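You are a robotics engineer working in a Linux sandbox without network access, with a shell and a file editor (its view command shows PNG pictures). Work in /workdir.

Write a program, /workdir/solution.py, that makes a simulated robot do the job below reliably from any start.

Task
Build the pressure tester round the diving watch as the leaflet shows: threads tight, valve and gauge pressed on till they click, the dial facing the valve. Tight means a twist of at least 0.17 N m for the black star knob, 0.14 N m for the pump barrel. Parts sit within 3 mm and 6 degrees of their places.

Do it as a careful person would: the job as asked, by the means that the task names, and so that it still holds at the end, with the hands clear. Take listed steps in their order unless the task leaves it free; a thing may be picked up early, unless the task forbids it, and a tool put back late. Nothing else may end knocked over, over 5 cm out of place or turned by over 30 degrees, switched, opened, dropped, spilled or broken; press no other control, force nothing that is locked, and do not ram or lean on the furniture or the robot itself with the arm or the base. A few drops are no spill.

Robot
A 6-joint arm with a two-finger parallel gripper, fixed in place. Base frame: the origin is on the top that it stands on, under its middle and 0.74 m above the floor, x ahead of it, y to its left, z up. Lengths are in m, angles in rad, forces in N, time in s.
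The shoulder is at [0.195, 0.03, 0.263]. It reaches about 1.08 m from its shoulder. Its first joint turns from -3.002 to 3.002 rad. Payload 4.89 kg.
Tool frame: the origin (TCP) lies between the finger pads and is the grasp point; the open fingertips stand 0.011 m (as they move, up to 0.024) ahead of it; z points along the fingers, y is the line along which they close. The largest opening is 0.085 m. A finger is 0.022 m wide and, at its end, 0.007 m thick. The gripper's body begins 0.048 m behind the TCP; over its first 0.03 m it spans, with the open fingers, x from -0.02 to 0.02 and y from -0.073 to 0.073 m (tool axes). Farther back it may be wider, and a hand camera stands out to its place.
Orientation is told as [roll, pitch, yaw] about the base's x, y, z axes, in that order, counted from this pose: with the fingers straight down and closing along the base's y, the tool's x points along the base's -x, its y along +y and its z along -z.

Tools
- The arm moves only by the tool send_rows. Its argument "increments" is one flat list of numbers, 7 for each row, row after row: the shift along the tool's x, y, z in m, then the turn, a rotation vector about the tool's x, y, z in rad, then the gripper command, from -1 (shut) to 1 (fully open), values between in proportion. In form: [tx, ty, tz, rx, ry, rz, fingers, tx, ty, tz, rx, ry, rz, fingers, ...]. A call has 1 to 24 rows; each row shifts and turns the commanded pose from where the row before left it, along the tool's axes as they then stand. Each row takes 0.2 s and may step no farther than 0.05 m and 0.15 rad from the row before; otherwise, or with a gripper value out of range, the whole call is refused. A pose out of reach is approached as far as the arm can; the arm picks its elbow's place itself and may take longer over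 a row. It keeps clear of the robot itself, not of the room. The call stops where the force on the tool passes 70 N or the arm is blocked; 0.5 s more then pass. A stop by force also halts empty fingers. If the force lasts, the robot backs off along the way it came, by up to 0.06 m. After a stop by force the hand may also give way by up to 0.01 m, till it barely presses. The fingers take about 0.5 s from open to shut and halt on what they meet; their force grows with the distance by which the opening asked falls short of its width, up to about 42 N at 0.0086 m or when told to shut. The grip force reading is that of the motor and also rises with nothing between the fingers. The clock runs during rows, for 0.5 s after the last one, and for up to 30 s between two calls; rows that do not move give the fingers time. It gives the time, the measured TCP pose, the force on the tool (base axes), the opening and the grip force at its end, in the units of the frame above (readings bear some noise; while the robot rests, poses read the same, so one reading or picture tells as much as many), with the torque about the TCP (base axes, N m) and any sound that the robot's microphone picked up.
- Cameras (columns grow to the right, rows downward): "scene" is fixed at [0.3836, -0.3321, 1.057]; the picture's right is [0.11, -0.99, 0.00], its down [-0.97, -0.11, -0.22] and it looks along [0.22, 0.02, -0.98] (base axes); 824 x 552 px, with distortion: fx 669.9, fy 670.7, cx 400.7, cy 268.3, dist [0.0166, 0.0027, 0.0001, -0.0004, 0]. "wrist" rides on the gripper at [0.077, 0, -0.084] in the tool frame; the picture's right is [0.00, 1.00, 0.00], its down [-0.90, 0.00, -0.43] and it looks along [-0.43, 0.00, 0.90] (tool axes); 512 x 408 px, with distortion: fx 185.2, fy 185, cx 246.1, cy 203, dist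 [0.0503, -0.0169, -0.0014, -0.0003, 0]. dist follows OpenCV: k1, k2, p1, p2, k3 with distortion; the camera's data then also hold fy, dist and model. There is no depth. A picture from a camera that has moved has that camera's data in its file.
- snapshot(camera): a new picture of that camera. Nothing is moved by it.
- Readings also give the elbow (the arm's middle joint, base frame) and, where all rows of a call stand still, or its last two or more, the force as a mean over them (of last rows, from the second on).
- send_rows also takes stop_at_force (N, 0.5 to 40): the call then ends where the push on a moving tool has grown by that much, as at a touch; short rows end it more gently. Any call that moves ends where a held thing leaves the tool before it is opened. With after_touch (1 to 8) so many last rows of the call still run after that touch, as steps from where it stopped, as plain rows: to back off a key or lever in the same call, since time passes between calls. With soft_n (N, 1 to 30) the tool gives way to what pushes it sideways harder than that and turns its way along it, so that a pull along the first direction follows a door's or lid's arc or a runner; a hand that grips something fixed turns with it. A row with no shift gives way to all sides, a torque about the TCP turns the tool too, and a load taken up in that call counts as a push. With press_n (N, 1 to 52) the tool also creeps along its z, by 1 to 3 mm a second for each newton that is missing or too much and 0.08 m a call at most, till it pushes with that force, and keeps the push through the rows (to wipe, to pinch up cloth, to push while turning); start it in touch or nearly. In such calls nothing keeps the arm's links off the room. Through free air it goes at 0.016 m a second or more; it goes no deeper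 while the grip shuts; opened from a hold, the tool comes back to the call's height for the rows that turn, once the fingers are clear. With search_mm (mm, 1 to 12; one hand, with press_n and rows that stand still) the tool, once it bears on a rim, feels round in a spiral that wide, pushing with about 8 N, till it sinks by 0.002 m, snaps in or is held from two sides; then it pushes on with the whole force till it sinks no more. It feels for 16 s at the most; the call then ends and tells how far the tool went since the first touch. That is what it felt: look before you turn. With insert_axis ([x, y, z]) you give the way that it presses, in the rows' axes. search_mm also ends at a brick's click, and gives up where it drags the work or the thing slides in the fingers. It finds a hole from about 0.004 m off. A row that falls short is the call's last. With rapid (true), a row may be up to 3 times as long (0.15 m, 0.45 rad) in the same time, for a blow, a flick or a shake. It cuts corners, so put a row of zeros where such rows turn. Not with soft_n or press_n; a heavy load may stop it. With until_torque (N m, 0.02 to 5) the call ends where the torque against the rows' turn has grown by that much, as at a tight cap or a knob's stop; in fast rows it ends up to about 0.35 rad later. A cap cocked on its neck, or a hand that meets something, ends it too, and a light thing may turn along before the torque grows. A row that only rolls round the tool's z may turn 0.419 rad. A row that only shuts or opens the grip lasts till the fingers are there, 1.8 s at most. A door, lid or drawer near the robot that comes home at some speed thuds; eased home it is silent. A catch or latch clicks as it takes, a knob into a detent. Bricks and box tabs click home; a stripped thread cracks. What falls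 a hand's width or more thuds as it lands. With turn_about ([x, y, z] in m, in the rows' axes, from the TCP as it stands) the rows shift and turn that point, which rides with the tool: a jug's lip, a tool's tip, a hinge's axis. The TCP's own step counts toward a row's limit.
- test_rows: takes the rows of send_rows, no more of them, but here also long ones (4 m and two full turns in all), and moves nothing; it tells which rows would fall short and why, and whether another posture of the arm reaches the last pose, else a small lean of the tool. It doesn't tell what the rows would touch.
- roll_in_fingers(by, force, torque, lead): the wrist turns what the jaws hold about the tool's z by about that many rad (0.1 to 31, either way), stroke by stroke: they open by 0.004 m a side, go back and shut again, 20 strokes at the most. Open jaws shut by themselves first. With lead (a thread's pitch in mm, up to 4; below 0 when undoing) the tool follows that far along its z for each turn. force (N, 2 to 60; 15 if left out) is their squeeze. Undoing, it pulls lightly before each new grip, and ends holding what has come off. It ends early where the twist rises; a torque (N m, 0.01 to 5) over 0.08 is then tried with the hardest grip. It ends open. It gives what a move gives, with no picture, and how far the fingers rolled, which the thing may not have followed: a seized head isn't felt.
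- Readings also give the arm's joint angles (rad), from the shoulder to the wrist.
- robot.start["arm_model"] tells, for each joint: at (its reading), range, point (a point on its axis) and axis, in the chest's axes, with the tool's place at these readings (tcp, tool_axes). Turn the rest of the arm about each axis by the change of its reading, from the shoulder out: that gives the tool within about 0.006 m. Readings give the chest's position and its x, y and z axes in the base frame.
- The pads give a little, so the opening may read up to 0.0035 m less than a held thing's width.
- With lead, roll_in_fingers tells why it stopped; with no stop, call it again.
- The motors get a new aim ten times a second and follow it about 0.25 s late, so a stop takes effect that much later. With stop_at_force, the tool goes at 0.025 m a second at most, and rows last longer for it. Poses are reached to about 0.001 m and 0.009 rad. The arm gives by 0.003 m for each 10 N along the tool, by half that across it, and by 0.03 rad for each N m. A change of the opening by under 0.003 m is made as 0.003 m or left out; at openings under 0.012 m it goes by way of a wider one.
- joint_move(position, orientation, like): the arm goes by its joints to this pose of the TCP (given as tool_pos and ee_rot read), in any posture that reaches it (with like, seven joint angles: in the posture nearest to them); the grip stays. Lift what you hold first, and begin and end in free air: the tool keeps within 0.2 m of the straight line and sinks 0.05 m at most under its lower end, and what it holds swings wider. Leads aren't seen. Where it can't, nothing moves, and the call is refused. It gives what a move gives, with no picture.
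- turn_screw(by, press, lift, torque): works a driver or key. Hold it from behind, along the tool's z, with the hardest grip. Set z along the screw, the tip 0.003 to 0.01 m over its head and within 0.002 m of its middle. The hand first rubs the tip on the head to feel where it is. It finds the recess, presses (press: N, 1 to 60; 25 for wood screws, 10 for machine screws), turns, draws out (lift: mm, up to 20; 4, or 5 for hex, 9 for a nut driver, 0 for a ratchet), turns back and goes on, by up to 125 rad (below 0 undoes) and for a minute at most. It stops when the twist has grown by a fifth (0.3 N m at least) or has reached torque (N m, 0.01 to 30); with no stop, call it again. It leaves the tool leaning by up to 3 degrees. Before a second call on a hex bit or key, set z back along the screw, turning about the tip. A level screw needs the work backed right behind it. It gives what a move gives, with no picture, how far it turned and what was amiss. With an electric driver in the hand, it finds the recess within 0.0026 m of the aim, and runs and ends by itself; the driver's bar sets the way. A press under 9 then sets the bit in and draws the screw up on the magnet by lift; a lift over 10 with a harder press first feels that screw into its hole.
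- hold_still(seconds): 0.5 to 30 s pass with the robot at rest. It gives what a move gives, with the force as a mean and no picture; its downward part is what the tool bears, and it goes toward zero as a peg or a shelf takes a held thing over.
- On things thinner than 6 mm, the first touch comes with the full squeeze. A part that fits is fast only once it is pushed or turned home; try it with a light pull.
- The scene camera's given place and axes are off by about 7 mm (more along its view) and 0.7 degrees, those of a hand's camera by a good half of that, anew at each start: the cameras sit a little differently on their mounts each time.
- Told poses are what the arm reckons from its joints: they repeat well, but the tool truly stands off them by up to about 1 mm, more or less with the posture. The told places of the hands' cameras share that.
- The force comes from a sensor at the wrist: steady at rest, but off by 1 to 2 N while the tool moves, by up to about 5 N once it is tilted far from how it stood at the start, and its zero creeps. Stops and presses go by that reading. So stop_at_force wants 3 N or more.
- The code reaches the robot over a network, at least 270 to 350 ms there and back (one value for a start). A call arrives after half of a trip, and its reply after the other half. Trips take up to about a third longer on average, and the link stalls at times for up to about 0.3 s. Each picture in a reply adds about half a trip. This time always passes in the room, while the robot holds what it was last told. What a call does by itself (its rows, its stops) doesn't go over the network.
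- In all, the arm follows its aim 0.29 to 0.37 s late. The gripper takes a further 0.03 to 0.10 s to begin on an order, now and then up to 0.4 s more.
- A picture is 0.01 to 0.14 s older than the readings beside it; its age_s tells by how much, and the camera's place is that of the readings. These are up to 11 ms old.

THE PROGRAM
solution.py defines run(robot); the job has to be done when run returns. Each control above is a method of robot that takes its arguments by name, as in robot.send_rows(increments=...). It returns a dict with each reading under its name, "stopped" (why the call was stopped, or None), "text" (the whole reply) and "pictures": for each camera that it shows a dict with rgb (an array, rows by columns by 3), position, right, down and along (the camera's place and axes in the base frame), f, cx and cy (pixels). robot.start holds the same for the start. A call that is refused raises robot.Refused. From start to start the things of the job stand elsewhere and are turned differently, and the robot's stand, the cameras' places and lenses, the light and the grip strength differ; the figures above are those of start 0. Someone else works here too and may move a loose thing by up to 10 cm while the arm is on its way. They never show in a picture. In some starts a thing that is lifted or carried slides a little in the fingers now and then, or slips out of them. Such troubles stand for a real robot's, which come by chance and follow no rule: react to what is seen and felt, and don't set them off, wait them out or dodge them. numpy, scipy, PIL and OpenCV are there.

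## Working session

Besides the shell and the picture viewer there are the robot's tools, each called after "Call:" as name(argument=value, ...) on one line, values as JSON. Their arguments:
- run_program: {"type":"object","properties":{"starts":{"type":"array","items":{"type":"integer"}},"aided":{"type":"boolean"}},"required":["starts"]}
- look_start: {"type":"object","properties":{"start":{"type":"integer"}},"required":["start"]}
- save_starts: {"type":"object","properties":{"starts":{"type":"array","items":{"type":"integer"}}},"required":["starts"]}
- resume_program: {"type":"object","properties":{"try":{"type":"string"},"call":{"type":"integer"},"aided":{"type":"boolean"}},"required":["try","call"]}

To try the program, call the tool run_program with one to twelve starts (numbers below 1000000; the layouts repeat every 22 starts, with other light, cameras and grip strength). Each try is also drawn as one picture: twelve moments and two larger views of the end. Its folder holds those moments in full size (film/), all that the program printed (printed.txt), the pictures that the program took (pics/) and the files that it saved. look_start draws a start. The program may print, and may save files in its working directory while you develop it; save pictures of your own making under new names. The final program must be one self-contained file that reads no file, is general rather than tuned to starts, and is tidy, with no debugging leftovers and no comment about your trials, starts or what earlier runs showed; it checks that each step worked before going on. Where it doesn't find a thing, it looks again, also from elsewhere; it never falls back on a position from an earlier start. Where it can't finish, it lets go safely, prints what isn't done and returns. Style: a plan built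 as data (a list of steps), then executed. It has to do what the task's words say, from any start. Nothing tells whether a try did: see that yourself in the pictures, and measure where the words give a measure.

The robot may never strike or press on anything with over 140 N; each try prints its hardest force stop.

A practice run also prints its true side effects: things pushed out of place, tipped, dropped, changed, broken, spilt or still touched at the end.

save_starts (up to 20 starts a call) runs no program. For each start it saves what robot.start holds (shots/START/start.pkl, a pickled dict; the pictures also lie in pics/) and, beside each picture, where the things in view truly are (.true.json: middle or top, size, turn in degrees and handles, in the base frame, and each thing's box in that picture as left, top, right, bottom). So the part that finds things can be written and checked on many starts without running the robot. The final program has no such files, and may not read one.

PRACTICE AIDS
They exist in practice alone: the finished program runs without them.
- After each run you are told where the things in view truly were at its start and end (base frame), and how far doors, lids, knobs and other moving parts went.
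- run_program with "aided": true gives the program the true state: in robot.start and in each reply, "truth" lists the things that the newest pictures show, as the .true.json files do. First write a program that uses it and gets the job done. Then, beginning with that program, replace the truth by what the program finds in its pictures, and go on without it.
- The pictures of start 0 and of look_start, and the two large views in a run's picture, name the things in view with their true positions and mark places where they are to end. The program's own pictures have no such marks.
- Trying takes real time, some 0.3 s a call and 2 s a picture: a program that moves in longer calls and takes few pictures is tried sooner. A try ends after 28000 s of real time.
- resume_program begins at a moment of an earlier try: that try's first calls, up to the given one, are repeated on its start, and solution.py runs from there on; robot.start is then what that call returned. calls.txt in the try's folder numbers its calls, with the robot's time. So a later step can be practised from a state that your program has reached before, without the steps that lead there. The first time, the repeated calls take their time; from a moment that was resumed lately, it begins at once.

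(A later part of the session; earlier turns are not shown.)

```bash
cd /workdir && cat src/30_parts.py src/40_view.py
```

```text
# ---------------------------------------------------------------- the things' shapes
# A part's z is the axis along which it goes on, and its origin is the middle of its lower end.

ROD_CIRCLE, ROD_ANGLES = 46, np.array([90, 210, 330]) * DEG
PLATE_TOP, STUD_X, VALVE_Y = 22, 98.1, -25.7

BASE = union([block(BLUE, (-64, 124.5), (-61.3, 56.5), (1, 22)),
              tube(METAL, 25.1, 22, 31, bore=4.2), tube(BLACK, 4.2, 22, 22.5),
              tube(METAL, 11.8, 22, 25.4, x=STUD_X), tube(METAL, 5, 25.4, 33.4, x=STUD_X),
              copies(tube(STEEL, 2.7, 22, 133, x=ROD_CIRCLE) + tube(METAL, 4.8, 22, 25.6, x=ROD_CIRCLE), ROD_ANGLES)])
RING = tube(BLACK, 30, 1.5, 3.5, bore=25.2)
STAND = union([tube(BLACK, 4, 0, 9), tube(BLACK, 8.6, 9, 12), tube(BLACK, 6, 12, 33), tube(BLACK, 18, 33, 38.3)])
WATCH = union([tube(METAL, 14.2, 0, 3.5), tube(METAL, 16.7, 3.5, 10), tube(BLACK, 16.7, 10, 12.8, bore=13.9),
               tube(DIAL, 13.9, 10, 12.5), block(METAL, (-1.8, 1.8), (-20, -16.5), (4.7, 8.3)),
               copies(union([block(METAL, (13, 20), (8.5, 10.7), (3.5, 8)), block(METAL, (13, 20), (-10.7, -8.5), (3.5, 8)),
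                             block(METAL, (18.3, 19.7), (-8.5, 8.5), (4, 5.4))]), (0, np.pi))])
CYLINDER = tube(GLASS, 29.5, 0, 79.5, bore=26.5) + tube(RIM, 29.5, 79.5, 80, bore=26.5)
LIP_SEAL = tube(ORANGE, 24.3, 0, 5.8, bore=19.9) + tube(ORANGE, 29.9, 5.8, 12, bore=19.9)
LID = union([tube(METAL, 34, 0, 9), tube(METAL, 11.9, 9, 25), tube(BRASS, 3.5, 25, 34),
             tube(BRASS, 5.4, 9, 12, y=VALVE_Y), tube(BRASS, 2.9, 12, 19.5, y=VALVE_Y),
             copies(block(METAL, (28, ROD_CIRCLE - 3), (-10.1, 10.1), (0, 9))
                    + tube(METAL, 10.1, 0, 9, bore=2.9, x=ROD_CIRCLE), ROD_ANGLES)])
KNOB = union([tube(BRASS, 7, 0, 5, bore=2.8), tube(BLACK, 10.9, 5, 15.4, bore=2.7),
              copies(tube(BLACK, 4.5, 5, 15.4, x=7.9), round_about(6))])
VALVE = tube(BRASS, 5.8, 0, 14) + tube(RED, 6.8, 14, 24.6)
GAUGE = tube(BRASS, 7.8, 0, 21, bore=4.5) + union([tube(BLACK, 24.8, -9, 7.5), tube(METAL, 24.8, 7.5, 9.5, bore=22),
                                                   tube(WHITE, 22, 7.5, 9)]).at(shift(43.9 * MM * Z) @ turn(X, np.pi / 2))
BARREL = union([tube(BRASS, 11.7, 0, 13, bore=5), tube(BRASS, 10.9, 13, 77.7, bore=8.5), tube(BRASS, 12.7, 77.7, 92, bore=8.5)])
PLUNGER = union([tube(WHITE, 7.6, 0, 12.5), tube(WHITE, 5.5, 12.5, 17), tube(STEEL, 3, 17, 60.5), tube(BLACK, 7.8, 60.5, 68),
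                 tube(BLACK, 10, 68, 72.5), tube(RED, 13.8, 72.5, 89.3)])

SEAL_BOARD = union([block(WOOD, (-96, 96), (-139.7, 139.7), (0, 8)), tube(WOOD, 18, 8, 15, bore=15, x=-53.5, y=-5.5),
                    tube(WOOD, 8.2, 8, 19, bore=4.5, x=41.5, y=-11.3)]
                   + [block(WOOD, (-96, -18), (y - 3, y + 3), (8, 16)) for y in (-82.8, -107)])
PUMP_BOARD = union([block(WOOD, (-96, 96), (-139.7, 139.7), (0, 8)), tube(WOOD, 17, 8, 17.5, x=-12.2, y=-80),
                    tube(WOOD, 11, 8, 44, bore=8.5, x=46.5, y=96.5)]
                   + [tube(WOOD, 3.2, 8, 17, x=x, y=y) for x, y in ((-55, 25), (-55.5, 103), (58, 10))])
KNOB_BOARD = block(WOOD, (-90, 90), (-29.7, 29.7), (0, 8))
GEAR_BOARD = block(WOOD, (-88, 88), (-139, 139), (0, 8))
GEARS = union([block(BRASS, (18, 84), (-130, 130), (8, 62))]
              + [tube(BRASS, radius, 8, 45, x=-47, y=y) + tube(BRASS, 8, 45, 62, x=-47, y=y)
                 for y, radius in ((-98, 32), (-18, 23), (48, 18), (102, 17))])
LEAFLET = block(WHITE, (-211, 211), (0, 303), (-4, 0)).at(turn(X, 60 * DEG))
LEAFLET_FOOT = (block(WHITE, (-210, 210), (3, 96), (-1, 0)) + block(BLUE, (67, 174), (14, 82), (0, 0.4))).at(turn(X, 60 * DEG))


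def tilts(direction, *degrees):
    """A direction, and others all round it at the given angles."""
    rings = [turn(Z, round_about(int(round(np.sin(angle * DEG) * 24)))) @ turn(Y, angle * DEG) for angle in degrees]
    return np.concatenate([swing(Z, direction) @ ring for ring in [np.eye(4)[None]] + rings])[:, :3, 2]


ANY_WAY_UP = turn(Y, np.arange(0, 181, 15) * DEG)[:, :3, 2]
UPRIGHT = Z[None]


@dataclass(eq=False)
class Kind:
    """A sort of thing: its shape, which of its directions may point up, and the heights on which it may rest."""
    name: str
    solid: Solid
    ups: np.ndarray
    folds: int = 0
    floors: tuple = (0, 8, PLATE_TOP)
    turns: int = 24
    grain: float = 4 * MM


base = Kind("tester base", BASE, UPRIGHT, 1, (0,), 48, 8 * MM)
leaflet = Kind("leaflet", LEAFLET_FOOT, UPRIGHT, 1, (0,), 90, 12 * MM)
seal_board = Kind("seal board", SEAL_BOARD, UPRIGHT, 1, (0,), 72, 8 * MM)
pump_board = Kind("pump board", PUMP_BOARD, UPRIGHT, 1, (0,), 72, 8 * MM)
knob_board = Kind("knob board", KNOB_BOARD, UPRIGHT, 1, (0,), 72, 8 * MM)
gear_board = Kind("gear board", GEAR_BOARD, UPRIGHT, 1, (0,), 72, 8 * MM)
ring = Kind("black seal ring", RING, ANY_WAY_UP[:3], floors=(0, 8, 16, PLATE_TOP, 24))
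stand = Kind("watch stand", STAND, ANY_WAY_UP)
watch = Kind("diving watch", WATCH, np.vstack([tilts(Z, 16, 32), tilts(-Z, 20)]), 1)
cylinder = Kind("clear cylinder", CYLINDER, ANY_WAY_UP[[0, 1, 5, 6]])
lip_seal = Kind("orange lip seal", LIP_SEAL, ANY_WAY_UP[[0, 1, 2, 10, 11, 12]])
lid = Kind("chamber lid", LID, tilts(Z, 14), 1, turns=36)
knob = Kind("black star knob", KNOB, ANY_WAY_UP, 6)
valve = Kind("red bleed valve", VALVE, ANY_WAY_UP)
gauge = Kind("pressure gauge", GAUGE, np.vstack([tilts(Y, 16), tilts(-Y, 16), tilts(Z, 16), [X, -X]]), 1)
barrel = Kind("pump barrel", BARREL, ANY_WAY_UP[[0, 5, 6, 7, 12]], turns=36)
plunger = Kind("pump plunger", PLUNGER, ANY_WAY_UP[[0, 5, 6, 7, 12]], turns=36)
# ---------------------------------------------------------------- pictures

# Shades of each colour: log(red / green), log(blue / green) and log brightness, then the spread of each.
SHADES = [(MAT, -.14, -.18, .1, .02, .02, .25), (MAT, -.13, -.19, -.4, .03, .03, .3),
          (WOOD, .17, -.27, .1, .025, .035, .25), (WOOD, .2, -.32, -.5, .04, .06, .35),
          (NOTHING, -.06, -.21, 0, .035, .02, .3), (NOTHING, .02, -.235, 0, .035, .022, .3), (NOTHING, .09, -.255, 0, .035, .025, .3),
          (BLUE, -.19, .23, -.15, .06, .05, .25), (BLUE, -.16, .13, -.7, .06, .07, .3), (BLUE, -.1, .13, .15, .04, .04, .15),
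          (BLACK, .02, -.01, -.95, .045, .05, .3), (BLACK, .02, 0, -.45, .03, .035, .2),
          (BLACK, .09, -.12, -.65, .04, .05, .2), (BLACK, -.05, -.08, -.65, .035, .04, .2),
          (METAL, .01, 0, .25, .03, .035, .3), (METAL, .02, -.03, -.3, .06, .06, .3),
          (BRASS, .22, -.64, -.25, .08, .08, .35), (BRASS, .1, -.45, .2, .05, .11, .25), (BRASS, .03, -.15, .5, .03, .1, .1),
          (RED, .85, -.1, -.45, .14, .07, .35), (RED, .55, -.12, -.3, .15, .06, .4),
          (ORANGE, .61, -.38, -.2, .05, .04, .25), (ORANGE, .6, -.37, -.9, .08, .07, .3),
          (GLASS, -.19, -.13, -.1, .025, .025, .2), (GLASS, -.1, -.125, -.1, .035, .028, .2),
          (GLASS, -.02, -.145, -.1, .035, .028, .2), (GLASS, .06, -.18, -.1, .035, .025, .2),
          (RIM, -.135, -.096, 0, .025, .022, .15), (RIM, -.054, -.04, .1, .035, .03, .2),
          (RIM, -.01, -.105, 0, .035, .022, .15), (RIM, .07, -.155, 0, .028, .022, .15),
          (DIAL, -.13, .15, -.5, .07, .07, .35), (DIAL, -.03, .04, .1, .04, .04, .35),
          (STEEL, -.03, -.02, -.2, .12, .14, .35),
          (WHITE, .03, -.04, .4, .03, .04, .25), (WHITE, .04, -.08, -.05, .05, .05, .25)]
SHADE_LOW, SHADE_STEP, SHADE_COUNT = np.array([-.6, -1.1, -2]), np.array([.02, .02, .1]), (90, 90, 28)
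MAT_COLOUR = np.array([0.85, 1, 0.81])
WHITE_LEVEL = 25000


@lru_cache(None)
def likeness_table():
    """For every shade, how well it fits each colour: from -1 to 1, stored as 0 to 200."""
    axes = [low + step * (np.arange(count) + 0.5) for low, step, count in zip(SHADE_LOW, SHADE_STEP, SHADE_COUNT)]
    density, count = np.zeros((len(COLOURS) + 1,) + SHADE_COUNT, np.float32), np.zeros(len(COLOURS) + 1)
    for colour, *numbers in SHADES:
        bells = [np.exp(-0.5 * ((axis - mean) / width) ** 2) / width for axis, mean, width in zip(axes, numbers, numbers[3:])]
        density[colour] += np.einsum("i,j,k->ijk", *bells)
        count[colour] += 1
    density = density.reshape(len(count), -1).T / count
    share = np.full(len(count), 0.03)
    share[[MAT, WOOD, NOTHING, RIM]] = 0.12, 0.12, 0.12, 0
    odds = np.log((density[:, :-1] + 1) / (density @ share + 1.5)[:, None])
    return np.round(np.clip(odds, -2, 2) * 50 + 100).astype(np.uint8)


def shade_index(samples):
    logs = np.log(samples.astype(np.float32) / WHITE_LEVEL + 0.15)
    shades = (logs[..., 0] - logs[..., 1], logs[..., 2] - logs[..., 1], logs.mean(-1))
    return np.ravel_multi_index([((s - low) / step).astype(int) for s, low, step in zip(shades, SHADE_LOW, SHADE_STEP)],
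                                SHADE_COUNT, mode="clip")


def likeness(samples, colours):
    return likeness_table()[shade_index(samples), colours] / 100 - 1


class Camera:
    """What is learnt about a camera on the way: how it truly sits on its mount, and how it shows the mat."""

    def __init__(self):
        self.error = np.eye(4)
        self.mat = np.array([140.0, 165, 135])


class View:
    """A picture, freed of distortion and colour cast, and the pose from which it was taken."""

    def __init__(self, picture, camera, tool=None, opening=WIDEST, held=Solid()):
        self.camera, self.tool, self.opening, self.held = camera, tool, opening, held
        self.focal, self.middle = picture["f"], np.array([picture["cx"], picture["cy"]])
        lens = np.array([[self.focal, 0, self.middle[0]], [0, picture["fy"], self.middle[1]], [0, 0, 1]])
        ideal = np.array([[self.focal, 0, self.middle[0]], [0, self.focal, self.middle[1]], [0, 0, 1]])
        self.size = picture["rgb"].shape[1::-1]
        maps = cv2.initUndistortRectifyMap(lens, np.array(picture["dist"], float), None, ideal, self.size, cv2.CV_32FC1)
        self.filled = ((maps[0] > 1) & (maps[0] < self.size[0] - 2) & (maps[1] > 1) & (maps[1] < self.size[1] - 2))[::2, ::2]
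        image = cv2.GaussianBlur(picture["rgb"].astype(np.float32), (0, 0), 0.6)
        some = image[::3, ::3].reshape(-1, 3)
        green = some[(some[:, 1] > 1.07 * some[:, [0, 2]].max(1)) & (some[:, 1] > 90)]
        if len(green) > 0.03 * len(some):
            camera.mat = np.median(green, 0)
        image = cv2.remap(image, *maps, cv2.INTER_CUBIC) * (WHITE_LEVEL * MAT_COLOUR / camera.mat)
        self.image = np.clip(image, 0, 65535).astype(np.uint16)
        axes = np.stack([picture["right"], picture["down"], picture["along"]], 1)
        self.told = frame(Rotation.from_matrix(axes).as_matrix(), picture["position"])
        self.depths = {}

    @property
    def pose(self):
        return self.told @ self.camera.error

    @property
    def eye(self):
        return self.pose[:3, 3]

    def project(self, points):
        """The pixels and depths of points."""
        local = (points - self.eye) @ self.pose[:3, :3]
        return self.focal * local[..., :2] / np.maximum(local[..., 2:], 1e-3) + self.middle, local[..., 2]

    def rays(self, pixels):
        flat = (pixels - self.middle) / self.focal
        return np.concatenate([flat, np.ones_like(flat[..., :1])], -1) @ self.pose[:3, :3].T

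    def grid(self):
        """Every second pixel."""
        return np.stack(np.meshgrid(*map(np.arange, self.filled.shape[::-1])), -1) * 2 + 0.5

    def free_depths(self):
        """How far the camera sees, at the grid's pixels, before the robot or what it holds gets in the way."""
        key = (self.held, tuple(np.round(self.camera.error[:3, 3] / MM)))
        if key not in self.depths:
            robot = ROBOT_PLATE if self.tool is None else ROBOT_PLATE + (gripper(self.opening) + self.held).at(self.tool)
            depths = np.where(self.filled, np.minimum(robot.cast(self.eye, self.rays(self.grid()))[0], 9), 0)
            self.depths = {key: ndimage.minimum_filter(depths, 3, mode="constant")}
        return self.depths[key]

    def free_depth(self, pixels):
        index = np.clip(pixels // 2, 0, np.array(self.filled.shape[::-1]) - 1).astype(int)
        return self.free_depths()[index[..., 1], index[..., 0]]

    def sees(self, points):
        pixels, depth = self.project(points)
        return (depth > 0.02) & (depth < self.free_depth(pixels))

    def sample(self, pixels):
        return cv2.remap(self.image, pixels.astype(np.float32), None, cv2.INTER_LINEAR).astype(np.float32)


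# ---------------------------------------------------------------- fitting shapes to pictures

@dataclass
class Match:
    """How the edges of a shape lie against those in a picture."""
    points: np.ndarray
    pieces: np.ndarray
    slopes: np.ndarray
    offsets: np.ndarray
    weights: np.ndarray
    clear: np.ndarray


def match_edges(view, solid, pose, reach, others=Solid()):
    """Looks for the solid's edges in the picture, up to reach pixels from where they are expected."""
    eye = spot(inverse(pose), view.eye)
    points, ways, pieces = solid.outline(eye, solid.spacing)
    seen = view.sees(apply(pose, points))
    points, ways, pieces = points[seen], ways[seen], pieces[seen]
    around = others.between(view.eye, pose[:3, 3], solid.extent).at(inverse(pose))
    scene = solid + around[around.colours != GLASS]
    seen = scene[scene.colours != GLASS].cast(eye, points - eye)[0] > 1 - 0.8 * MM / norm(points - eye)
    points, ways, pieces = points[seen], ways[seen], pieces[seen]
    if not len(points):
        return None
    to_camera = inverse(view.pose) @ pose
    local, ways = apply(to_camera, points), ways @ to_camera[:3, :3].T
    flat = local[:, :2] / local[:, 2:]
    ahead = ways[:, :2] - flat * ways[:, 2:]
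    across = unit(ahead)[:, ::-1] * (1, -1)
    slopes = np.hstack([across, -(across * flat).sum(1, keepdims=True)]) * view.focal / local[:, 2:]
    steps = np.arange(-2 * reach - 3, 2 * reach + 4) / 2
    pixels = (view.focal * flat + view.middle)[:, None] + steps[:, None] * across[:, None]
    profile = sum(view.sample(pixels + side * unit(ahead)[:, None]) for side in (-1, 0, 1)) / 3

    change = (profile[:, 2:] - profile[:, :-2]) / WHITE_LEVEL
    grey = change.mean(-1, keepdims=True)
    contrast = norm(grey + (change - grey) * np.where(np.isin(solid.colours[pieces], (GLASS, RIM)), 4, 2)[:, None, None])
    before, here, after = contrast[:, 1:-3], contrast[:, 2:-2], contrast[:, 3:-1]

    beside = view.rays(pixels[:, 2 * reach + 3 + np.array([-2, 2])]) @ pose[:3, :3]
    first, second = solid.colour_of(solid.cast(eye, beside)[1]).T
    agreement = 1
    for own, other, side in ((first, second, profile[:, :-6]), (second, first, profile[:, 6:])):
        fits = np.where((own == NOTHING)[:, None], 0.4 - 0.6 * likeness(side, other[:, None]), likeness(side, own[:, None]))
        agreement = agreement * np.clip(0.65 + 0.55 * fits, 0.15, 1)

    strength = np.where((here > before) & (here >= after), here ** 2 / (here ** 2 + 0.06 ** 2), 0) * agreement
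    steps = steps[3:-3]
    best = np.arange(len(points)), (strength * here ** 0.3 * np.exp(-0.7 * (steps / reach) ** 2)).argmax(1)
    offsets = steps[best[1]] + 0.25 * (after - before)[best] / np.maximum((2 * here - before - after)[best], 1e-6)
    clear = np.minimum(norm(ahead) * 1.5, 1) * np.where(first == second, 0.25, 1)
    return Match(points, pieces, slopes, np.where(strength[best] > 0, offsets, 0), strength[best] * clear, clear)


def spread_of(shift_mm, turn_deg):
    """The information matrix for a pose that is known to so much along and about its axes."""
    return np.diag(np.concatenate([np.broadcast_to(shift_mm, 3) * MM, np.broadcast_to(turn_deg, 3) * DEG]) ** -2.0)


LOOSE = spread_of(5, 8)
MOUNT = spread_of(4, 0.5)


def fit(views, solid, pose, reaches=(5, 4, 3, 2, 2), known=LOOSE, others=Solid(), camera=None):
    """The pose at which the solid's edges fit the pictures best. A camera's mount is corrected with it."""
    prior = pose
    for reach in reaches:
        rows, offsets, weights = [np.zeros((0, 12))], [np.zeros(0)], [np.zeros(0)]
        for view in views:
            match = match_edges(view, solid, pose, reach, others)
            if match:
                to_camera = inverse(view.pose) @ pose
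                own = match.slopes @ to_camera[:3, :3]
                mount = -np.hstack([match.slopes, np.cross(apply(to_camera, match.points), match.slopes)])
                rows.append(np.hstack([own, np.cross(match.points, own), mount * (view.camera is camera)]))
                offsets.append(match.offsets)
                weights.append(match.weights)
        rows, offsets, weights = np.concatenate(rows), np.concatenate(offsets), np.concatenate(weights)
        held = block_diag(known, MOUNT)
        pull = -held @ np.concatenate([to_step(inverse(prior) @ pose), to_step(camera.error if camera else np.eye(4))])
        step = np.zeros(12)
        for width in np.array([1.5, 0.9, 0.6, 0.45]) * reach:
            trust = weights / (1 + ((offsets - rows @ step) / width) ** 2) ** 2
            step = np.linalg.solve((rows.T * trust) @ rows + held, rows.T @ (trust * offsets) + pull)
        pose = pose @ from_step(step[:6])
        if camera:
            camera.error = camera.error @ from_step(step[6:])
    return pose


def edge_score(views, solid, pose, others=Solid()):
    """The share of the solid's edges that the pictures show where they should be."""
    matches = [match for match in (match_edges(view, solid, pose, 2, others) for view in views) if match]
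    found = sum((match.weights * np.exp(-match.offsets ** 2)).sum() for match in matches)
    return found / (sum(match.clear.sum() for match in matches) + 5)


def colour_score(views, solid, pose, others=Solid()):
    """How well the pictures show the solid's colours inside its outline, and others just outside: -1 to 1."""
    placed, inside, outside = solid.at(pose), [], []
    for view in views:
        pixels = view.project(apply(pose, solid.edges(solid.spacing)[0]))[0]
        low, high = np.maximum(pixels.min(0) - 5, 0), np.minimum(pixels.max(0) + 5, view.size)
        if np.any(high - low < 8):
            continue
        stride = max(1, np.sqrt(np.prod(high - low)) / 45)
        grid = np.stack(np.meshgrid(*[np.arange(a, b, stride) for a, b in zip(low, high)]), -1)
        rays = view.rays(grid)
        depth, piece = placed.cast(view.eye, rays)
        if np.all(piece == NOTHING):
            continue
        gap, nearest = ndimage.distance_transform_edt(piece == NOTHING, return_indices=True)
        around = others.between(view.eye, pose[:3, 3], solid.extent)
        cover = np.minimum(around[around.colours != GLASS].cast(view.eye, rays)[0], view.free_depth(grid))
        seen = depth[tuple(nearest)] < cover + 2 * MM
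        fits = likeness(view.sample(grid), solid.colours[piece[tuple(nearest)]])
        inside.extend(fits[seen & (gap == 0)])
        outside.extend(-fits[seen & (gap * stride > 1.5) & (gap <= max(1.5, 4 / stride))])
    return 0.65 * np.sum(inside) / (len(inside) + 20) + 0.35 * np.sum(outside) / (len(outside) + 20)


def score(views, solid, pose, others=Solid()):
    return (edge_score(views, solid, pose, others) + colour_score(views, solid, pose, others)) / 2
```

```bash
cd /workdir && cat src/45_search.py src/50_grips.py
```

```text
# ---------------------------------------------------------------- searching the pictures

class Volume:
    """A block of space in which each cell knows how well the pictures show it in each colour."""

    def __init__(self, views, origin, low, high, grain, masked=Solid()):
        self.views, self.grain = views, grain
        self.corner = origin @ shift(low)
        self.shape = tuple(np.ceil((np.array(high) - low) / grain).astype(int)[::-1] + 1)
        self.shades = [shade_index(view.image) for view in views]
        self.planes = [self.warps(view, masked) for view in views]
        self.known = {}

    def warps(self, view, masked):
        """For each level of cells: the map from cells to pixels, and how well the camera sees each cell."""
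        to_camera = (inverse(view.pose) @ self.corner)[:3] * ([self.grain] * 3 + [1])
        to_pixels = np.array([[view.focal, 0, view.middle[0]], [0, view.focal, view.middle[1]], [0, 0, 1]]) @ to_camera
        depth = to_camera[2, 0] * np.arange(self.shape[2]) + to_camera[2, 1] * np.arange(self.shape[1])[:, None]
        hidden = masked.cast(view.eye, view.rays(view.grid()))[1] != NOTHING
        depths, planes = np.where(ndimage.binary_dilation(hidden), 0, view.free_depths()), []
        for level in range(self.shape[0]):
            warp = np.stack([to_pixels[:, 0], to_pixels[:, 1], to_pixels[:, 2] * level + to_pixels[:, 3]], 1)
            free = self.warped(depths, np.diag([0.5, 0.5, 1]) @ warp)
            away = depth + warp[2, 2]
            planes.append((warp, np.where((away > 0.02) & (away < free), np.minimum(view.focal / away, 1500) ** 2 / 1e4, 0).astype(np.uint8)))
        return planes

    def warped(self, image, warp):
        return cv2.warpPerspective(image, warp, self.shape[:0:-1], flags=cv2.INTER_LINEAR | cv2.WARP_INVERSE_MAP)

    def places(self, colour):
        """The middles of the lowest level's cells that have a colour."""
        return apply(self.corner, np.argwhere(self.cells(colour)[:1] > 30)[:, ::-1] * self.grain)

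    def cells(self, colour):
        if colour not in self.known:
            total, count = np.zeros((2,) + self.shape, np.float32)
            for shades, planes in zip(self.shades, self.planes):
                image = np.take(likeness_table()[:, colour], shades) / np.float32(100) - 1
                for level, (warp, seen) in enumerate(planes):
                    total[level] += self.warped(image, warp) * seen
                    count[level] += seen
            self.known[colour] = np.round(100 * total / (count + 5)).astype(np.int8)
        return self.known[colour]


@lru_cache(None)
def patterns(kind):
    """For each way that a kind of thing may lie: its pose, and points on it and round it with colours and weights."""
    found, random = [], np.random.default_rng(0)
    for up in kind.ups:
        pose = swing(up, Z) @ shift(-kind.solid.middle)
        pose = shift(-Z * kind.solid.at(pose).bounds()[0][:, 2].min()) @ pose
        solid = kind.solid.at(pose)
        reach = np.abs(solid.bounds())[..., :2].max() + 2.5 * kind.grain
        grid = np.stack(np.meshgrid(*[np.linspace(-reach, reach, 48)] * 2, solid.middle[2:]), -1)[:, :, 0]
        points, colours = [], []
        for way in -tilts(Z, 25)[::-2]:
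            depth, piece = solid.cast(grid - way, np.broadcast_to(way, grid.shape))
            hit = piece != NOTHING
            points.extend(grid[hit] + (depth[hit, None] - 1) * way)
            colours.extend(solid.colours[piece[hit]])
        gap, nearest = ndimage.distance_transform_edt(~hit, return_indices=True)
        rim = np.abs(gap * 2 * reach / 47 - 1.6 * kind.grain) < 0.6 * kind.grain
        points, colours = np.array(points)[np.not_equal(colours, STEEL)], np.array(colours)[np.not_equal(colours, STEEL)]
        on, off = random.permutation(len(points))[:90], random.permutation(rim.sum())[:45]
        anchor = np.argmax([np.sum(colours[norm(points - point) < 1.5 * kind.grain] == colour) * np.mean(colours == colour)
                            for point, colour in zip(points[on], colours[on])])
        on[[0, anchor]] = on[[anchor, 0]]
        halo = (grid + Z * (1 - depth[tuple(nearest)])[..., None])[rim][off]
        weights = np.bincount(colours[on])[colours[on]] ** -0.35
        found.append((pose, np.vstack([points[on], halo]), np.append(colours[on], solid.colours[piece[tuple(nearest)]][rim][off]),
                      np.append(0.65 * weights / weights.sum(), np.full(len(off), -0.35 / len(off)))))
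    return found


def matches(volume, kind, allowed):
    """All rough poses in which a kind of thing suits the colours in a volume, and how well."""
    found, shape = [], np.array(volume.shape[::-1])
    for (pose, points, colours, weights), floor in itertools.product(patterns(kind), kind.floors):
        angles = round_about(1 if kind.folds != 1 and abs(pose[2, 2]) > 0.99 else kind.turns)
        pose, points = shift(Z * floor * MM) @ pose, points + Z * (floor * MM - volume.corner[2, 3])
        offsets = np.round(apply(turn(Z, angles), points) / volume.grain).astype(int)
        offsets[..., 2] = np.clip(offsets[..., 2], 0, shape[2] - 1)
        anchors = np.argwhere(volume.cells(colours[0])[offsets[0, 0, 2]] > 0)[:, ::-1]
        turned = np.repeat(np.arange(len(angles)), len(anchors))
        places = (anchors - offsets[:, :1, :2]).reshape(-1, 2)
        total = np.zeros(len(places))
        for number, (colour, weight) in enumerate(zip(colours, weights)):
            x, y = np.clip(places + offsets[turned, number, :2], 0, shape[:2] - 1).T
            total += volume.cells(colour)[offsets[0, number, 2], y, x] * (weight / 100)
            if number in (5, 15, 40):
                keep = total > (-0.25 if number < 40 else 0) * weights[:number + 1].sum()
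                places, turned, total = places[keep], turned[keep], total[keep]
        best = total > 0
        table = volume.corner @ shift(-Z * volume.corner[2, 3])
        poses = table @ shift(np.pad(places[best] * volume.grain, ((0, 0), (0, 1)))) @ turn(Z, angles)[turned[best]] @ pose
        keep = allowed(poses, floor) if allowed else slice(None)
        found.append((total[best][keep], poses[keep]))
    return [np.concatenate(column) for column in zip(*found)]


def likeliest(kind, totals, poses, count):
    """The best of the poses that differ from each other."""
    best = []
    while len(best) < count and len(totals):
        best.append(poses[totals.argmax()])
        keep = ~alike(kind, poses, best[-1])
        totals, poses = totals[keep], poses[keep]
    return best


def guesses(volume, kind, count, allowed=None):
    return likeliest(kind, *matches(volume, kind, allowed), count)


def centre(kind, poses):
    return spot(poses, kind.solid.middle)


def alike(kind, poses, pose, angle=35 * DEG):
    """Whether poses are much the same as a pose."""
    near = norm(centre(kind, poses) - centre(kind, pose)) < 8 * kind.solid.spacing
    near &= poses[..., :3, 2] @ pose[:3, 2] > np.cos(angle)
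    return near & (poses[..., :3, 0] @ pose[:3, 0] > np.cos(angle)) if kind.folds == 1 else near


def best_views(views, point, count, radius=0.02):
    """The views that show the space round a point largest."""
    probes = point + radius * np.vstack([np.zeros(3), X, -X, Y, -Y])
    merit = [view.sees(probes).mean() ** 2 * view.focal / norm(point - view.eye) for view in views]
    return [views[i] for i in np.argsort(merit)[::-1][:count] if merit[i] > 0]


def refine(views, kind, pose, others=Solid(), reaches=(5, 3, 2, 2)):
    """A rough pose made exact, with its score."""
    known = spread_of((15, 15, 0.5), (0.1, 0.1, 8)) if kind.ups is UPRIGHT else LOOSE
    centred = kind.solid.centred
    results = []
    for angle in (0, np.pi / kind.folds) if kind.folds > 1 else (0,):
        start = pose @ turn(Z, angle) @ shift(kind.solid.middle)
        fitted = fit(views, centred, start, reaches, known, others)
        results.append((score(views, centred, fitted, others), fitted @ shift(-kind.solid.middle)))
    return max(results, key=lambda result: result[0])
# ---------------------------------------------------------------- grips

APPROACH = 0.05
LEANS = np.arange(-172.5, 181, 7.5) * DEG
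LEAST_GAP = 0.7 * MM


@dataclass(eq=False)
class Hold:
    """A place where the pads may pinch a part: the ends of the line between them and the width there, in mm."""
    start: tuple
    end: tuple
    width: float
    azimuths: tuple = tuple(range(0, 360, 15))
    most_slant: float = 90
    squeeze: float = 9
    cost: float = 0


@dataclass(eq=False)
class Grip:
    """The tool's pose in a part's frame, and the turns about the part's axis that give the same grip."""
    hold: Hold
    pose: np.ndarray
    turns: np.ndarray
    lean: float
    cost: float

    @property
    def width(self):
        return self.hold.width * MM

    @property
    def is_square(self):
        """Whether the tool's axis is that of the part, so that a roll of the wrist screws it."""
        return abs(self.lean) < DEG and norm(self.pose[:2, 3]) < MM


HOLDS = {
    ring: [Hold((0, 26.3, 1.6), (0, 26.3, 3.4), 7.4, most_slant=46)],
    stand: [Hold((0, 0, 33), (0, 0, 38.3), 36.2), Hold((0, 0, 13), (0, 0, 32), 12, cost=0.5)],
    watch: [Hold((0, 0, 3.5), (0, 0, 8), 40, (90, 270)), Hold((0, -1.6, 4), (0, -1.6, 9), 36.8, (0, 180), cost=1)],
    cylinder: [Hold((0, 0, 62), (0, 0, 80), 59.2, squeeze=5), Hold((0, 0, 25), (0, 0, 55), 59.2, squeeze=5, cost=0.5)],
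    lip_seal: [Hold((0, 23.2, 6.5), (0, 23.2, 12), 13.3, most_slant=46)],
    lid: [Hold((0, 0, 9), (0, 0, 25), 24)],
    knob: [Hold((0, 0, 5), (0, 0, 15.4), 24.5, tuple(range(0, 360, 30)))],
    valve: [Hold((0, 0, 14), (0, 0, 24.6), 13.6)],
    gauge: [Hold((0, -9, 43.9), (0, 9, 43.9), 49.8, (90, 270))],
    barrel: [Hold((0, 0, 77.7), (0, 0, 92), 25.4), Hold((0, 0, 30), (0, 0, 62), 21.8, cost=0.1)],
    plunger: [Hold((0, 0, 72.5), (0, 0, 89.3), 27.8)],
}


@lru_cache(None)
def grips_of(kind):
    """All grips in which the pads cover enough of a hold."""
    found = []
    for hold in HOLDS[kind]:
        ends, tip = np.array([hold.start, hold.end]) * MM, fingertip(hold.width * MM)
        turns, length = turn(Z, np.array(hold.azimuths) * DEG), norm(ends[1] - ends[0])
        line, wanted = apply(inverse(turns[0]), np.linspace(*ends, 12) - ends.mean(0)), min(length, 0.014)
        leans = LEANS[np.abs(np.sin(LEANS)) <= np.sin(hold.most_slant * DEG) + 1e-6]
        for lean, side, depth in itertools.product(leans, (0, -3, 3, -6, 6), (-2, 0, 1.4, 2.5, 4.5, 7, 10, 14)):
            pose = turn(Y, lean) @ DOWN @ shift((side * MM, 0, depth * MM - tip))
            x, _, z = apply(inverse(pose), line).T
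            inset = np.minimum(11 * MM - np.abs(x), tip - z)
            covered = np.mean(inset > 0) * length
            if covered > 0.6 * wanted and inset.max() > 2 * MM:
                cost = hold.cost + max(0, 1 - covered / wanted) + 0.03 * abs(side) + 0.6 * max(0, 1 - inset.max() / 0.008)
                middle = shift(ends.mean(0))
                if kind.folds == 1:
                    found += [Grip(hold, middle @ turned @ pose, np.eye(4)[None], lean, cost) for turned in turns]
                else:
                    found.append(Grip(hold, middle @ pose, turns, lean, cost))
    return found


def openings(grip):
    """Openings with which the fingers may come and go, the roomiest first."""
    return [min(grip.width + gap, WIDEST) for gap in (0.016, 0.007)]


def tilt_cost(poses):
    tilt = angle_between(poses[..., :3, 2], -Z)
    return np.where(tilt < 64 * DEG, 0.5 * tilt ** 2, np.inf)


def stance_cost(poses, world):
    """How awkward tool poses are for the arm, together with the ways to them; infinite where it cannot take them."""
    cost = tilt_cost(poses)
    for way in (poses, shift(Z * 0.08) @ poses, poses @ shift(-Z * APPROACH)):
        joints = joints_for(way)
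        room = arm_room(joints, world)
        cramped = np.maximum(0, 0.45 - np.minimum(joints - JOINT_LOW, JOINT_HIGH - joints)).sum(1)
        cost = np.where(room > 0.008, cost + 10 * (0.03 - room) + cramped, np.inf)
    return cost


def gap_cost(grip, pose, way_in, world):
    """How tight it is for the hand to come to a pose along a direction and shut, and the best opening for that."""
    lowest = apply(pose, hand_points(grip.width, True))[:, 2].min()
    is_floor = (world.bounds()[1][:, 2] < lowest + 0.001) & world.boxes
    under = room_for(hand_points(grip.width, True), pose, world[is_floor], 0.003)[0]
    beside = room_for(hand_points(grip.width, True), pose, world[~is_floor], 0.006)[0]
    if min(under, beside) < LEAST_GAP:
        return np.inf, None
    way = shift(-np.outer((0, 0.005, 0.012, 0.025, 0.04, 0.06), way_in)) @ pose
    gaps = [min(room_for(hand_points(opening, True), way, world[~is_floor], beside).min(), (opening - grip.width) / 1.5)
            for opening in openings(grip)]
    if max(gaps) < LEAST_GAP:
        return np.inf, None
    return 2 * MM / max(gaps) - 1 / 3 + 0.5 * MM / under - 1 / 6, openings(grip)[int(np.argmax(gaps))]


@dataclass
class Move:
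    """How to take a part and where to put it down: the tool's pose on the part, and the openings at both ends."""
    grip: Grip
    on_part: np.ndarray
    opening: float
    goal: np.ndarray
    release: float


def plan_move(kind, pose, goals, world, grips):
    """The best way to take a part from its pose to one of the goals, or None."""
    options = [(grip, turned @ grip.pose) for grip in grips for turned in grip.turns]
    at_end = {grip: tilt_cost(goals @ grip.pose).min() for grip in grips}
    poses = pose @ np.array([on_part for _, on_part in options])
    bounds = np.array([grip.cost + at_end[grip] for grip, _ in options])
    usable = np.flatnonzero(np.isfinite(bounds + tilt_cost(poses)))
    tips = np.array([(0.011, options[i][0].width / 2 + 0.004, fingertip(options[i][0].width)) for i in usable]).reshape(-1, 1, 3)
    corners = apply(poses[usable], tips * [(1, 1, 1), (1, -1, 1), (-1, 1, 1), (-1, -1, 1)])
    usable = usable[world.distance(corners, 0.003).min(1) > LEAST_GAP]
    bounds[usable] += stance_cost(poses[usable], world)

    @lru_cache(None)
    def best_end(grip):
        best, tools = (np.inf, None, None), goals @ grip.pose
        if room_for(hand_points(grip.width + 0.006, True), grip.pose, kind.solid, 0.01)[0] > 0.3 * MM:
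            costs = stance_cost(tools, world)
            for i in np.argsort(costs)[:30]:
                if costs[i] + 0.03 < best[0]:
                    tight, opening = gap_cost(grip, tools[i], -Z, world)
                    best = min(best, (costs[i] + tight, tools[i], opening), key=lambda end: end[0])
        return best

    best, move = np.inf, None
    for tried, i in enumerate(usable[np.argsort(bounds[usable])]):
        grip, on_part = options[i]
        if bounds[i] + 0.002 * tried * (move is not None) >= best or tried > 3000:
            break
        cost, opening = gap_cost(grip, poses[i], poses[i, :3, 2], world)
        cost += bounds[i] - at_end[grip]
        if cost + at_end[grip] < best and cost + best_end(grip)[0] < best:
            end_cost, tool, release = best_end(grip)
            best, move = cost + end_cost, Move(grip, on_part, opening, tool @ inverse(on_part), release)
    return move
```

```bash
cd /workdir && cat src/55_bench.py
```

```text
# ---------------------------------------------------------------- the bench and what lies on it
# The bench's frame stands at the middle of the leaflet's foot; its y points to the wall.

TABLE = block(MAT, (-2000, 2000), (-2000, 2000), (-50, 0))
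LEAFLET_AND_PROP = union([LEAFLET, block(WHITE, (-211, 211), (0, 303), (-60, 0)).at(turn(X, 60 * DEG)),
                          block(WHITE, (-211, 211), (90, 200), (0, 150))])
SURROUNDINGS = union([block(WHITE, (-2000, 2000), (205, 300), (0, 1500)),
                      block(WHITE, (470, 2000), (-10, 205), (0, 270)), block(WHITE, (-2000, -540), (-10, 205), (0, 270)),
                      block(WHITE, (600, 2000), (-570, 0), (0, 120))])
UNSEEN_ROOM = union([tube(WHITE, 3000, 0, 190, bore=200), tube(WHITE, 3000, 0, 265, bore=250)])
UNSEEN_PARTS = tube(WHITE, 3000, 0, ABOVE_ALL / MM)
WORK_AREA = (-0.5, -0.53, 0.002), (0.44, 0.13, 0.115)
BOARD_AREAS = {seal_board: (-0.224, -0.18), pump_board: (0.224, -0.18), knob_board: (0, -0.115), gear_board: (0.464, -0.18)}
PARTS = (ring, stand, watch, cylinder, lip_seal, lid, knob, knob, knob, valve, gauge, barrel, plunger)

GOOD, SURE = 0.45, 0.55
ON_THE_TABLE = spread_of((5, 5, 0.3), (0.05, 0.05, 2))
AS_RECKONED = spread_of(1, 0.3)
AS_SEATED = spread_of(0.2, 0.15)


@dataclass(eq=False)
class Thing:
    """A thing on the bench, its pose None while unknown. Once it is built in, seat is its pose on the tester's base."""
    kind: Kind
    pose: np.ndarray = None
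    seat: np.ndarray = None
    missed_at: list = field(default_factory=list)

    @property
    def solid(self):
        return self.kind.solid.at(self.pose)

    @property
    def centre(self):
        return centre(self.kind, self.pose)


def best_of(results):
    return max(results, key=lambda result: result[0], default=(-1, None))


def solids_of(things):
    return union(thing.solid for thing in things if thing.pose is not None)


class Bench:
    """Where everything is, and the looking that finds it out."""

    def __init__(self, robot, arm):
        self.robot, self.arm = robot, arm
        self.camera = Camera()
        self.base, self.gears = Thing(base), Solid()
        self.boards = [Thing(kind) for kind in BOARD_AREAS]
        self.parts = [Thing(kind) for kind in PARTS]
        self.frame, self.room = None, Solid()
        self.held = None
        self.surveys = 0

    def solids(self, *without):
        return solids_of(thing for thing in [self.base] + self.boards + self.parts if thing not in without)

    def world(self, *without):
        return TABLE + self.room + self.gears + self.solids(*without)

    def built(self):
        return [thing for thing in self.parts if thing.seat is not None]

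    def loose(self):
        return [thing for thing in self.parts if thing.seat is None and thing is not self.held]

    def tester(self):
        return union([BASE] + [thing.kind.solid.at(thing.seat) for thing in self.built()])

    def place_base(self, pose):
        self.base.pose = shift(pose[:3, 3] * (1, 1, 0)) @ turn(Z, heading(pose))
        for thing in self.built():
            thing.pose = self.base.pose @ thing.seat

    def build_in(self, thing, pose):
        thing.pose, thing.seat = pose, inverse(self.base.pose) @ pose

    def free_spots(self, thing, near):
        """Poses on the bare mat, well apart from each other and from all things, within easy reach."""
        grid = np.stack(np.meshgrid(np.arange(-0.4, 0.4, 0.02), np.arange(-0.45, -0.08, 0.02), [0.004]), -1).reshape(-1, 3)
        points = apply(self.frame, grid)
        room = (ROBOT_PLATE + self.room + self.gears + self.solids(thing)).distance(points, 0.12)
        costs = 0.1 / np.maximum(room, 1e-3) + 20 * (norm(points - SHOULDER * X) - 0.55) ** 2 + norm(points - near)
        spots = []
        for _ in range(3):
            spots.append(shift(points[np.argmin(costs)] * (1, 1, 0)))
            costs[norm(points - spots[-1][:3, 3]) < 0.08] = np.inf
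        return spots

    # ------------------------------------------------------------ taking pictures

    def snapshot(self):
        picture = self.robot.snapshot(camera="wrist")["pictures"]["wrist"]
        view = View(picture, self.camera, opening=self.arm.opening, held=self.arm.held)
        view.tool = view.told @ inverse(CAMERA_MOUNT)
        self.arm.agree_with(view.tool)
        return view

    def views_of(self, point, radius, subject=None, unseen=Solid()):
        """Yields close views of the space round a point, from ever new sides."""
        arm, world, others = self.arm, self.world() + unseen, self.solids(subject)
        arm.open_wide(world)
        options = itertools.product(round_about(12), np.array([0, 20, -20, 40]) * DEG, (0.05, 0.08, 0.12, 0.17, 0.23))
        yaw, lean, away = np.array(list(options)).T
        poses = shift(point) @ turn(Z, yaw) @ turn(Y, lean) @ DOWN @ shift(np.outer(away + radius, (0.2, 0, -1)) - 0.025 * X)
        joints = joints_for(poses)
        usable = arm_room(joints, world) > 0.012
        usable[usable] = room_for(arm.points(), poses[usable], world, 0.03) > 0.018
        poses, joints, eyes = poses[usable], joints[usable], (poses[usable] @ CAMERA_MOUNT)[:, :3, 3]
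        probes = point + 0.7 * radius * np.vstack([Z, X, -X, Y, -Y])
        depth = others[others.colours != GLASS].cast(eyes[:, None], probes - eyes[:, None])[0]
        costs = 8 * away[usable] + 0.5 * np.abs(lean[usable]) + 2 * np.mean(depth < 1 - radius / norm(eyes - point)[:, None], 1)
        for _ in range(min(len(costs), 12)):
            best = np.argmin(costs + 0.15 * norm((joints - arm.joints) * (3, 3, 3, 1, 1, 0.7)))
            costs[best] = np.inf
            try:
                travel(arm, poses[best], world)
            except NoWay:
                continue
            yield self.snapshot()
            costs += 3 * np.maximum(0, 1 - angle_between(eyes - point, eyes[best] - point) / (50 * DEG))

    def look_at(self, point, count, radius, subject=None, unseen=Solid()):
        return list(itertools.islice(self.views_of(point, radius, subject, unseen), count))

    # ------------------------------------------------------------ the tester, the leaflet and the boards

    def spot_base(self):
        """The base's rough pose, from the fixed camera. If the arm hides it, the arm swings aside."""
        for swing_by in (0, 0.5, -1):
            if swing_by:
                raised = self.arm.pose @ shift(-Z * max(0, 0.36 - self.arm.pose[2, 3]))
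                travel(self.arm, turn(Z, swing_by) @ raised, TABLE + UNSEEN_PARTS)
            view = View(self.robot.snapshot(camera="scene")["pictures"]["scene"], Camera())
            hidden = arm_shape(self.arm.joints)
            volume = Volume([view], np.eye(4), (-0.3, -1.2, 0.002), (1.3, 1, 0.04), base.grain, hidden)
            quality, pose = best_of(refine([view], base, pose, hidden) for pose in guesses(volume, base, 4))
            if quality > GOOD:
                return pose
        raise Trouble("the tester's base was not found")

    def find_base(self, reach):
        """Finds the base within reach of its supposed place, and corrects the hand camera's mount on it."""
        point, height = self.base.centre, self.tester().bounds()[1][:, 2].max() / MM
        unseen = UNSEEN_PARTS + tube(WHITE, reach / MM + 100, 0, height).at(shift(point * (1, 1, 0)))
        views = self.look_at(spot(self.base.pose, Z * 0.06), 5, 0.05, self.base, unseen)
        volume = Volume(views, shift(point * (1, 1, 0)), (-0.3, -0.3, 0.002), (0.3, 0.3, 0.04), base.grain)
        poses = guesses(volume, base, 4) + [self.base.pose]
        quality, pose = best_of(refine(views, base, pose, reaches=(10, 8, 6, 4, 3)) for pose in poses)
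        self.calibrate(views, pose)
        if score(views, self.tester(), self.base.pose) < GOOD:
            raise Trouble("the tester's base was not found")
        return views

    def calibrate(self, views, pose):
        for reaches in ((8, 6, 4, 3), (3, 2, 2)):
            pose = fit(views, self.tester(), pose, reaches, ON_THE_TABLE, camera=self.camera)
        self.place_base(pose)

    def find_leaflet(self, views):
        """The leaflet stands behind the base, on the side of the wooden boards, and faces it."""
        middle = self.base.pose[:3, 3]
        volume = Volume(views, shift(middle), (-0.7, -0.7, 0.006), (0.7, 0.7, 0.1), leaflet.grain)
        wood = volume.places(WOOD) - middle
        behind = unit(wood[norm(wood) < 0.3].sum(0))

        def faces_base(poses, _):
            x, y, _ = spot(inverse(poses), middle).T
            return (np.abs(x) < 0.15) & (np.abs(y + 0.26) < 0.13) & (poses[:, :3, 1] @ behind > 0.1)

        poses = [pose @ shift(X * x) for pose in guesses(volume, leaflet, 2, faces_base) for x in (-0.05, 0, 0.05)]
        return best_of(refine(views, leaflet, pose, reaches=(12, 8, 5, 3, 2)) for pose in poses)

    def find_boards(self, views):
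        volume = Volume(views, self.frame, (-0.58, -0.55, 0.008), (0.68, 0.09, 0.008), 0.008)
        for board in self.boards:
            def in_its_area(poses, _):
                local = inverse(self.frame) @ poses
                return (norm(local[:, :2, 3] - BOARD_AREAS[board.kind]) < 0.14) & (local[:, 0, 0] > 0.6)

            poses = guesses(volume, board.kind, 4, in_its_area)
            quality, pose = best_of(refine(views, board.kind, pose, reaches=(8, 5, 3, 2)) for pose in poses)
            board.pose, board.quality = pose, quality
            if board.kind is gear_board:
                self.gears = GEARS.at(self.frame @ shift(BOARD_AREAS[gear_board] + (0,)) if pose is None else pose)

    def get_bearings(self):
        """Finds the base, the leaflet and with it the bench's frame, and then all the rest."""
        self.place_base(self.spot_base())
        self.room = UNSEEN_ROOM.at(self.base.pose)
        views = self.find_base(0.04)
        for _ in range(3):
            quality, self.frame = self.find_leaflet(views)
            self.leaflet_quality = quality
            if quality > 0.4:
                self.room = (LEAFLET_AND_PROP + SURROUNDINGS).at(self.frame)
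                return self.survey(views)
            views += self.look_at(spot(self.base.pose, Z * 0.1), 4, 0.15)
        raise Trouble("the leaflet was not found")

    def sight(self, host, view):
        """Renews the tester's place from a picture, and returns the pose in which that shows one of its parts."""
        tester, around = self.tester(), self.solids(self.base, *self.built())
        pose = fit([view], tester, self.base.pose, (4, 3, 2, 2), AS_RECKONED, around)
        self.sight_quality = edge_score([view], tester, pose, around)
        if self.sight_quality < 0.25:
            raise Moved("the tester is not where it was")
        self.place_base(pose)
        if host is self.base:
            return pose
        others = self.solids(host).at(pose @ inverse(self.base.pose))
        return fit([view], host.kind.solid, pose @ host.seat, (2, 2), AS_SEATED, others)

    # ------------------------------------------------------------ the loose parts

    def survey(self, views=()):
        """Looks over the whole bench, from other places each time, and finds the boards and the loose parts."""
        views, offset = list(views), 0.04 * np.sin(2 * self.surveys)
        self.surveys += 1
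        columns = [[(x + offset, y + offset / 2, 0) for y in (-0.39, -0.22, -0.06)[::(-1) ** number]]
                   for number, x in enumerate(np.linspace(-0.35, 0.33, 5))]
        for point in apply(self.frame, np.concatenate(columns)):
            views += self.look_at(point, 1, 0.09, unseen=UNSEEN_PARTS)
        self.calibrate(views, self.base.pose)
        self.find_boards(views)
        for thing in self.loose():
            thing.pose = None
        doubts = self.find_parts(views)
        for thing in self.loose():
            for point in doubts.get(thing.kind, [])[:3]:
                if thing.pose is None:
                    closer = self.look_at(point, 2, 0.09, unseen=UNSEEN_PARTS)
                    quality, pose = self.search(closer + best_views(views, point, 2), thing, point, 0.025)
                    thing.pose = pose if quality > GOOD else None
        return views

    def is_vacant(self, kind, pose):
        taken = solids_of([self.base] + self.parts)
        return np.mean(taken.distance(apply(pose, kind.solid.skin(8 * MM)), 0.005) < 0.001) < 0.3

    def candidates(self, volume, kind, count, taken, wanted):
        """Rough poses for a part whose centre lies where it is wanted: the likeliest of all, and of the upright ones."""
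        def is_possible(poses, floor):
            centres = centre(kind, poses)
            on_plate = BASE[:1].at(self.base.pose).distance(centres * (1, 1, 0) + Z * 0.01, 0.01) < 0
            return wanted(centres) & (taken.distance(centres, 0.01) > 0.001) & (on_plate == (floor == PLATE_TOP))

        totals, poses = matches(volume, kind, is_possible)
        is_upright = poses[:, 2, 2] > 0.9
        return likeliest(kind, totals, poses, count) + likeliest(kind, totals[is_upright], poses[is_upright], 2)

    def find_parts(self, views):
        """Finds loose parts, the plainest first. Returns the likeliest places of those that stay in doubt."""
        tried, doubts = {kind: [] for kind in PARTS}, {}
        for least, plate in ((0.65, 1), (SURE, 1), (SURE, 1), (0.5, 0)):
            masked = LEAFLET.at(self.frame) + self.gears + solids_of(self.parts) + self.base.solid[1 - plate:]
            volume, others, results = Volume(views, self.frame, *WORK_AREA, 4 * MM, masked), self.solids(), []
            for kind in dict.fromkeys(thing.kind for thing in self.loose() if thing.pose is None):
                barred = np.array([point for quality, point in tried[kind] if quality < 0.4]).reshape(-1, 3)
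                missed = [point for thing in self.parts if thing.kind is kind for point in thing.missed_at]

                def is_new(centres):
                    return np.all(norm((centres[:, None] - barred)[..., :2]) > 0.006, 1)

                for pose in self.candidates(volume, kind, 4 * PARTS.count(kind), masked + self.base.solid, is_new):
                    quality, exact = refine(best_views(views, centre(kind, pose), 4), kind, pose, others)
                    quality -= 0.1 * sum(norm(point - centre(kind, exact)) < 0.02 for point in missed)
                    tried[kind].append((quality, centre(kind, pose)))
                    results.append((quality, kind, exact))
            for quality, kind, pose in sorted(results, key=lambda result: -result[0]):
                thing = next((thing for thing in self.loose() if thing.kind is kind and thing.pose is None), None)
                if thing and quality > least and self.is_vacant(kind, pose):
                    thing.pose, thing.quality = pose, quality
        for kind, places in tried.items():
            for _, point in sorted(places, key=lambda place: -place[0]):
                known = doubts.setdefault(kind, []) + [thing.centre for thing in self.parts if thing.pose is not None]
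                if all(norm((point - other)[:2]) > 0.02 for other in known):
                    doubts[kind].append(point)
        return doubts

    def search(self, views, thing, point, reach):
        """The best score and pose for a part within reach of a point."""
        kind, others = thing.kind, self.solids(thing)
        half = reach + kind.solid.centred.extent + 0.015
        top = 2 * kind.solid.centred.extent + 0.025
        volume = Volume(views, shift(point * (1, 1, 0)), (-half, -half, 0.001), (half, half, top), 0.75 * kind.grain)
        poses = self.candidates(volume, kind, 6, others, lambda centres: norm((centres - point)[:, :2]) < reach)
        poses += [thing.pose] * (thing.pose is not None)
        return best_of(refine(best_views(views, centre(kind, pose), 4), kind, pose, others) for pose in poses)

    def locate(self, thing):
        """Takes a close look at a loose part, and returns the views. If it is gone, the bench is surveyed anew."""
        for _ in range(3):
            if thing.pose is None:
                self.survey()
            if thing.pose is not None:
                point, views = thing.centre, []
                for view in self.views_of(point, thing.kind.solid.centred.extent / 2, thing):
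                    views.append(view)
                    if len(views) == 3 or len(views) == 1 and self.search(views, thing, point, 0.03)[0] < 0.3:
                        break
                quality, pose = self.search(views, thing, point, 0.03)
                thing.quality = quality
                if quality > GOOD:
                    thing.pose = pose
                    return views
                thing.pose = None
                thing.missed_at.append(point)
        raise Trouble(f"the {thing.kind.name} was not found")
```

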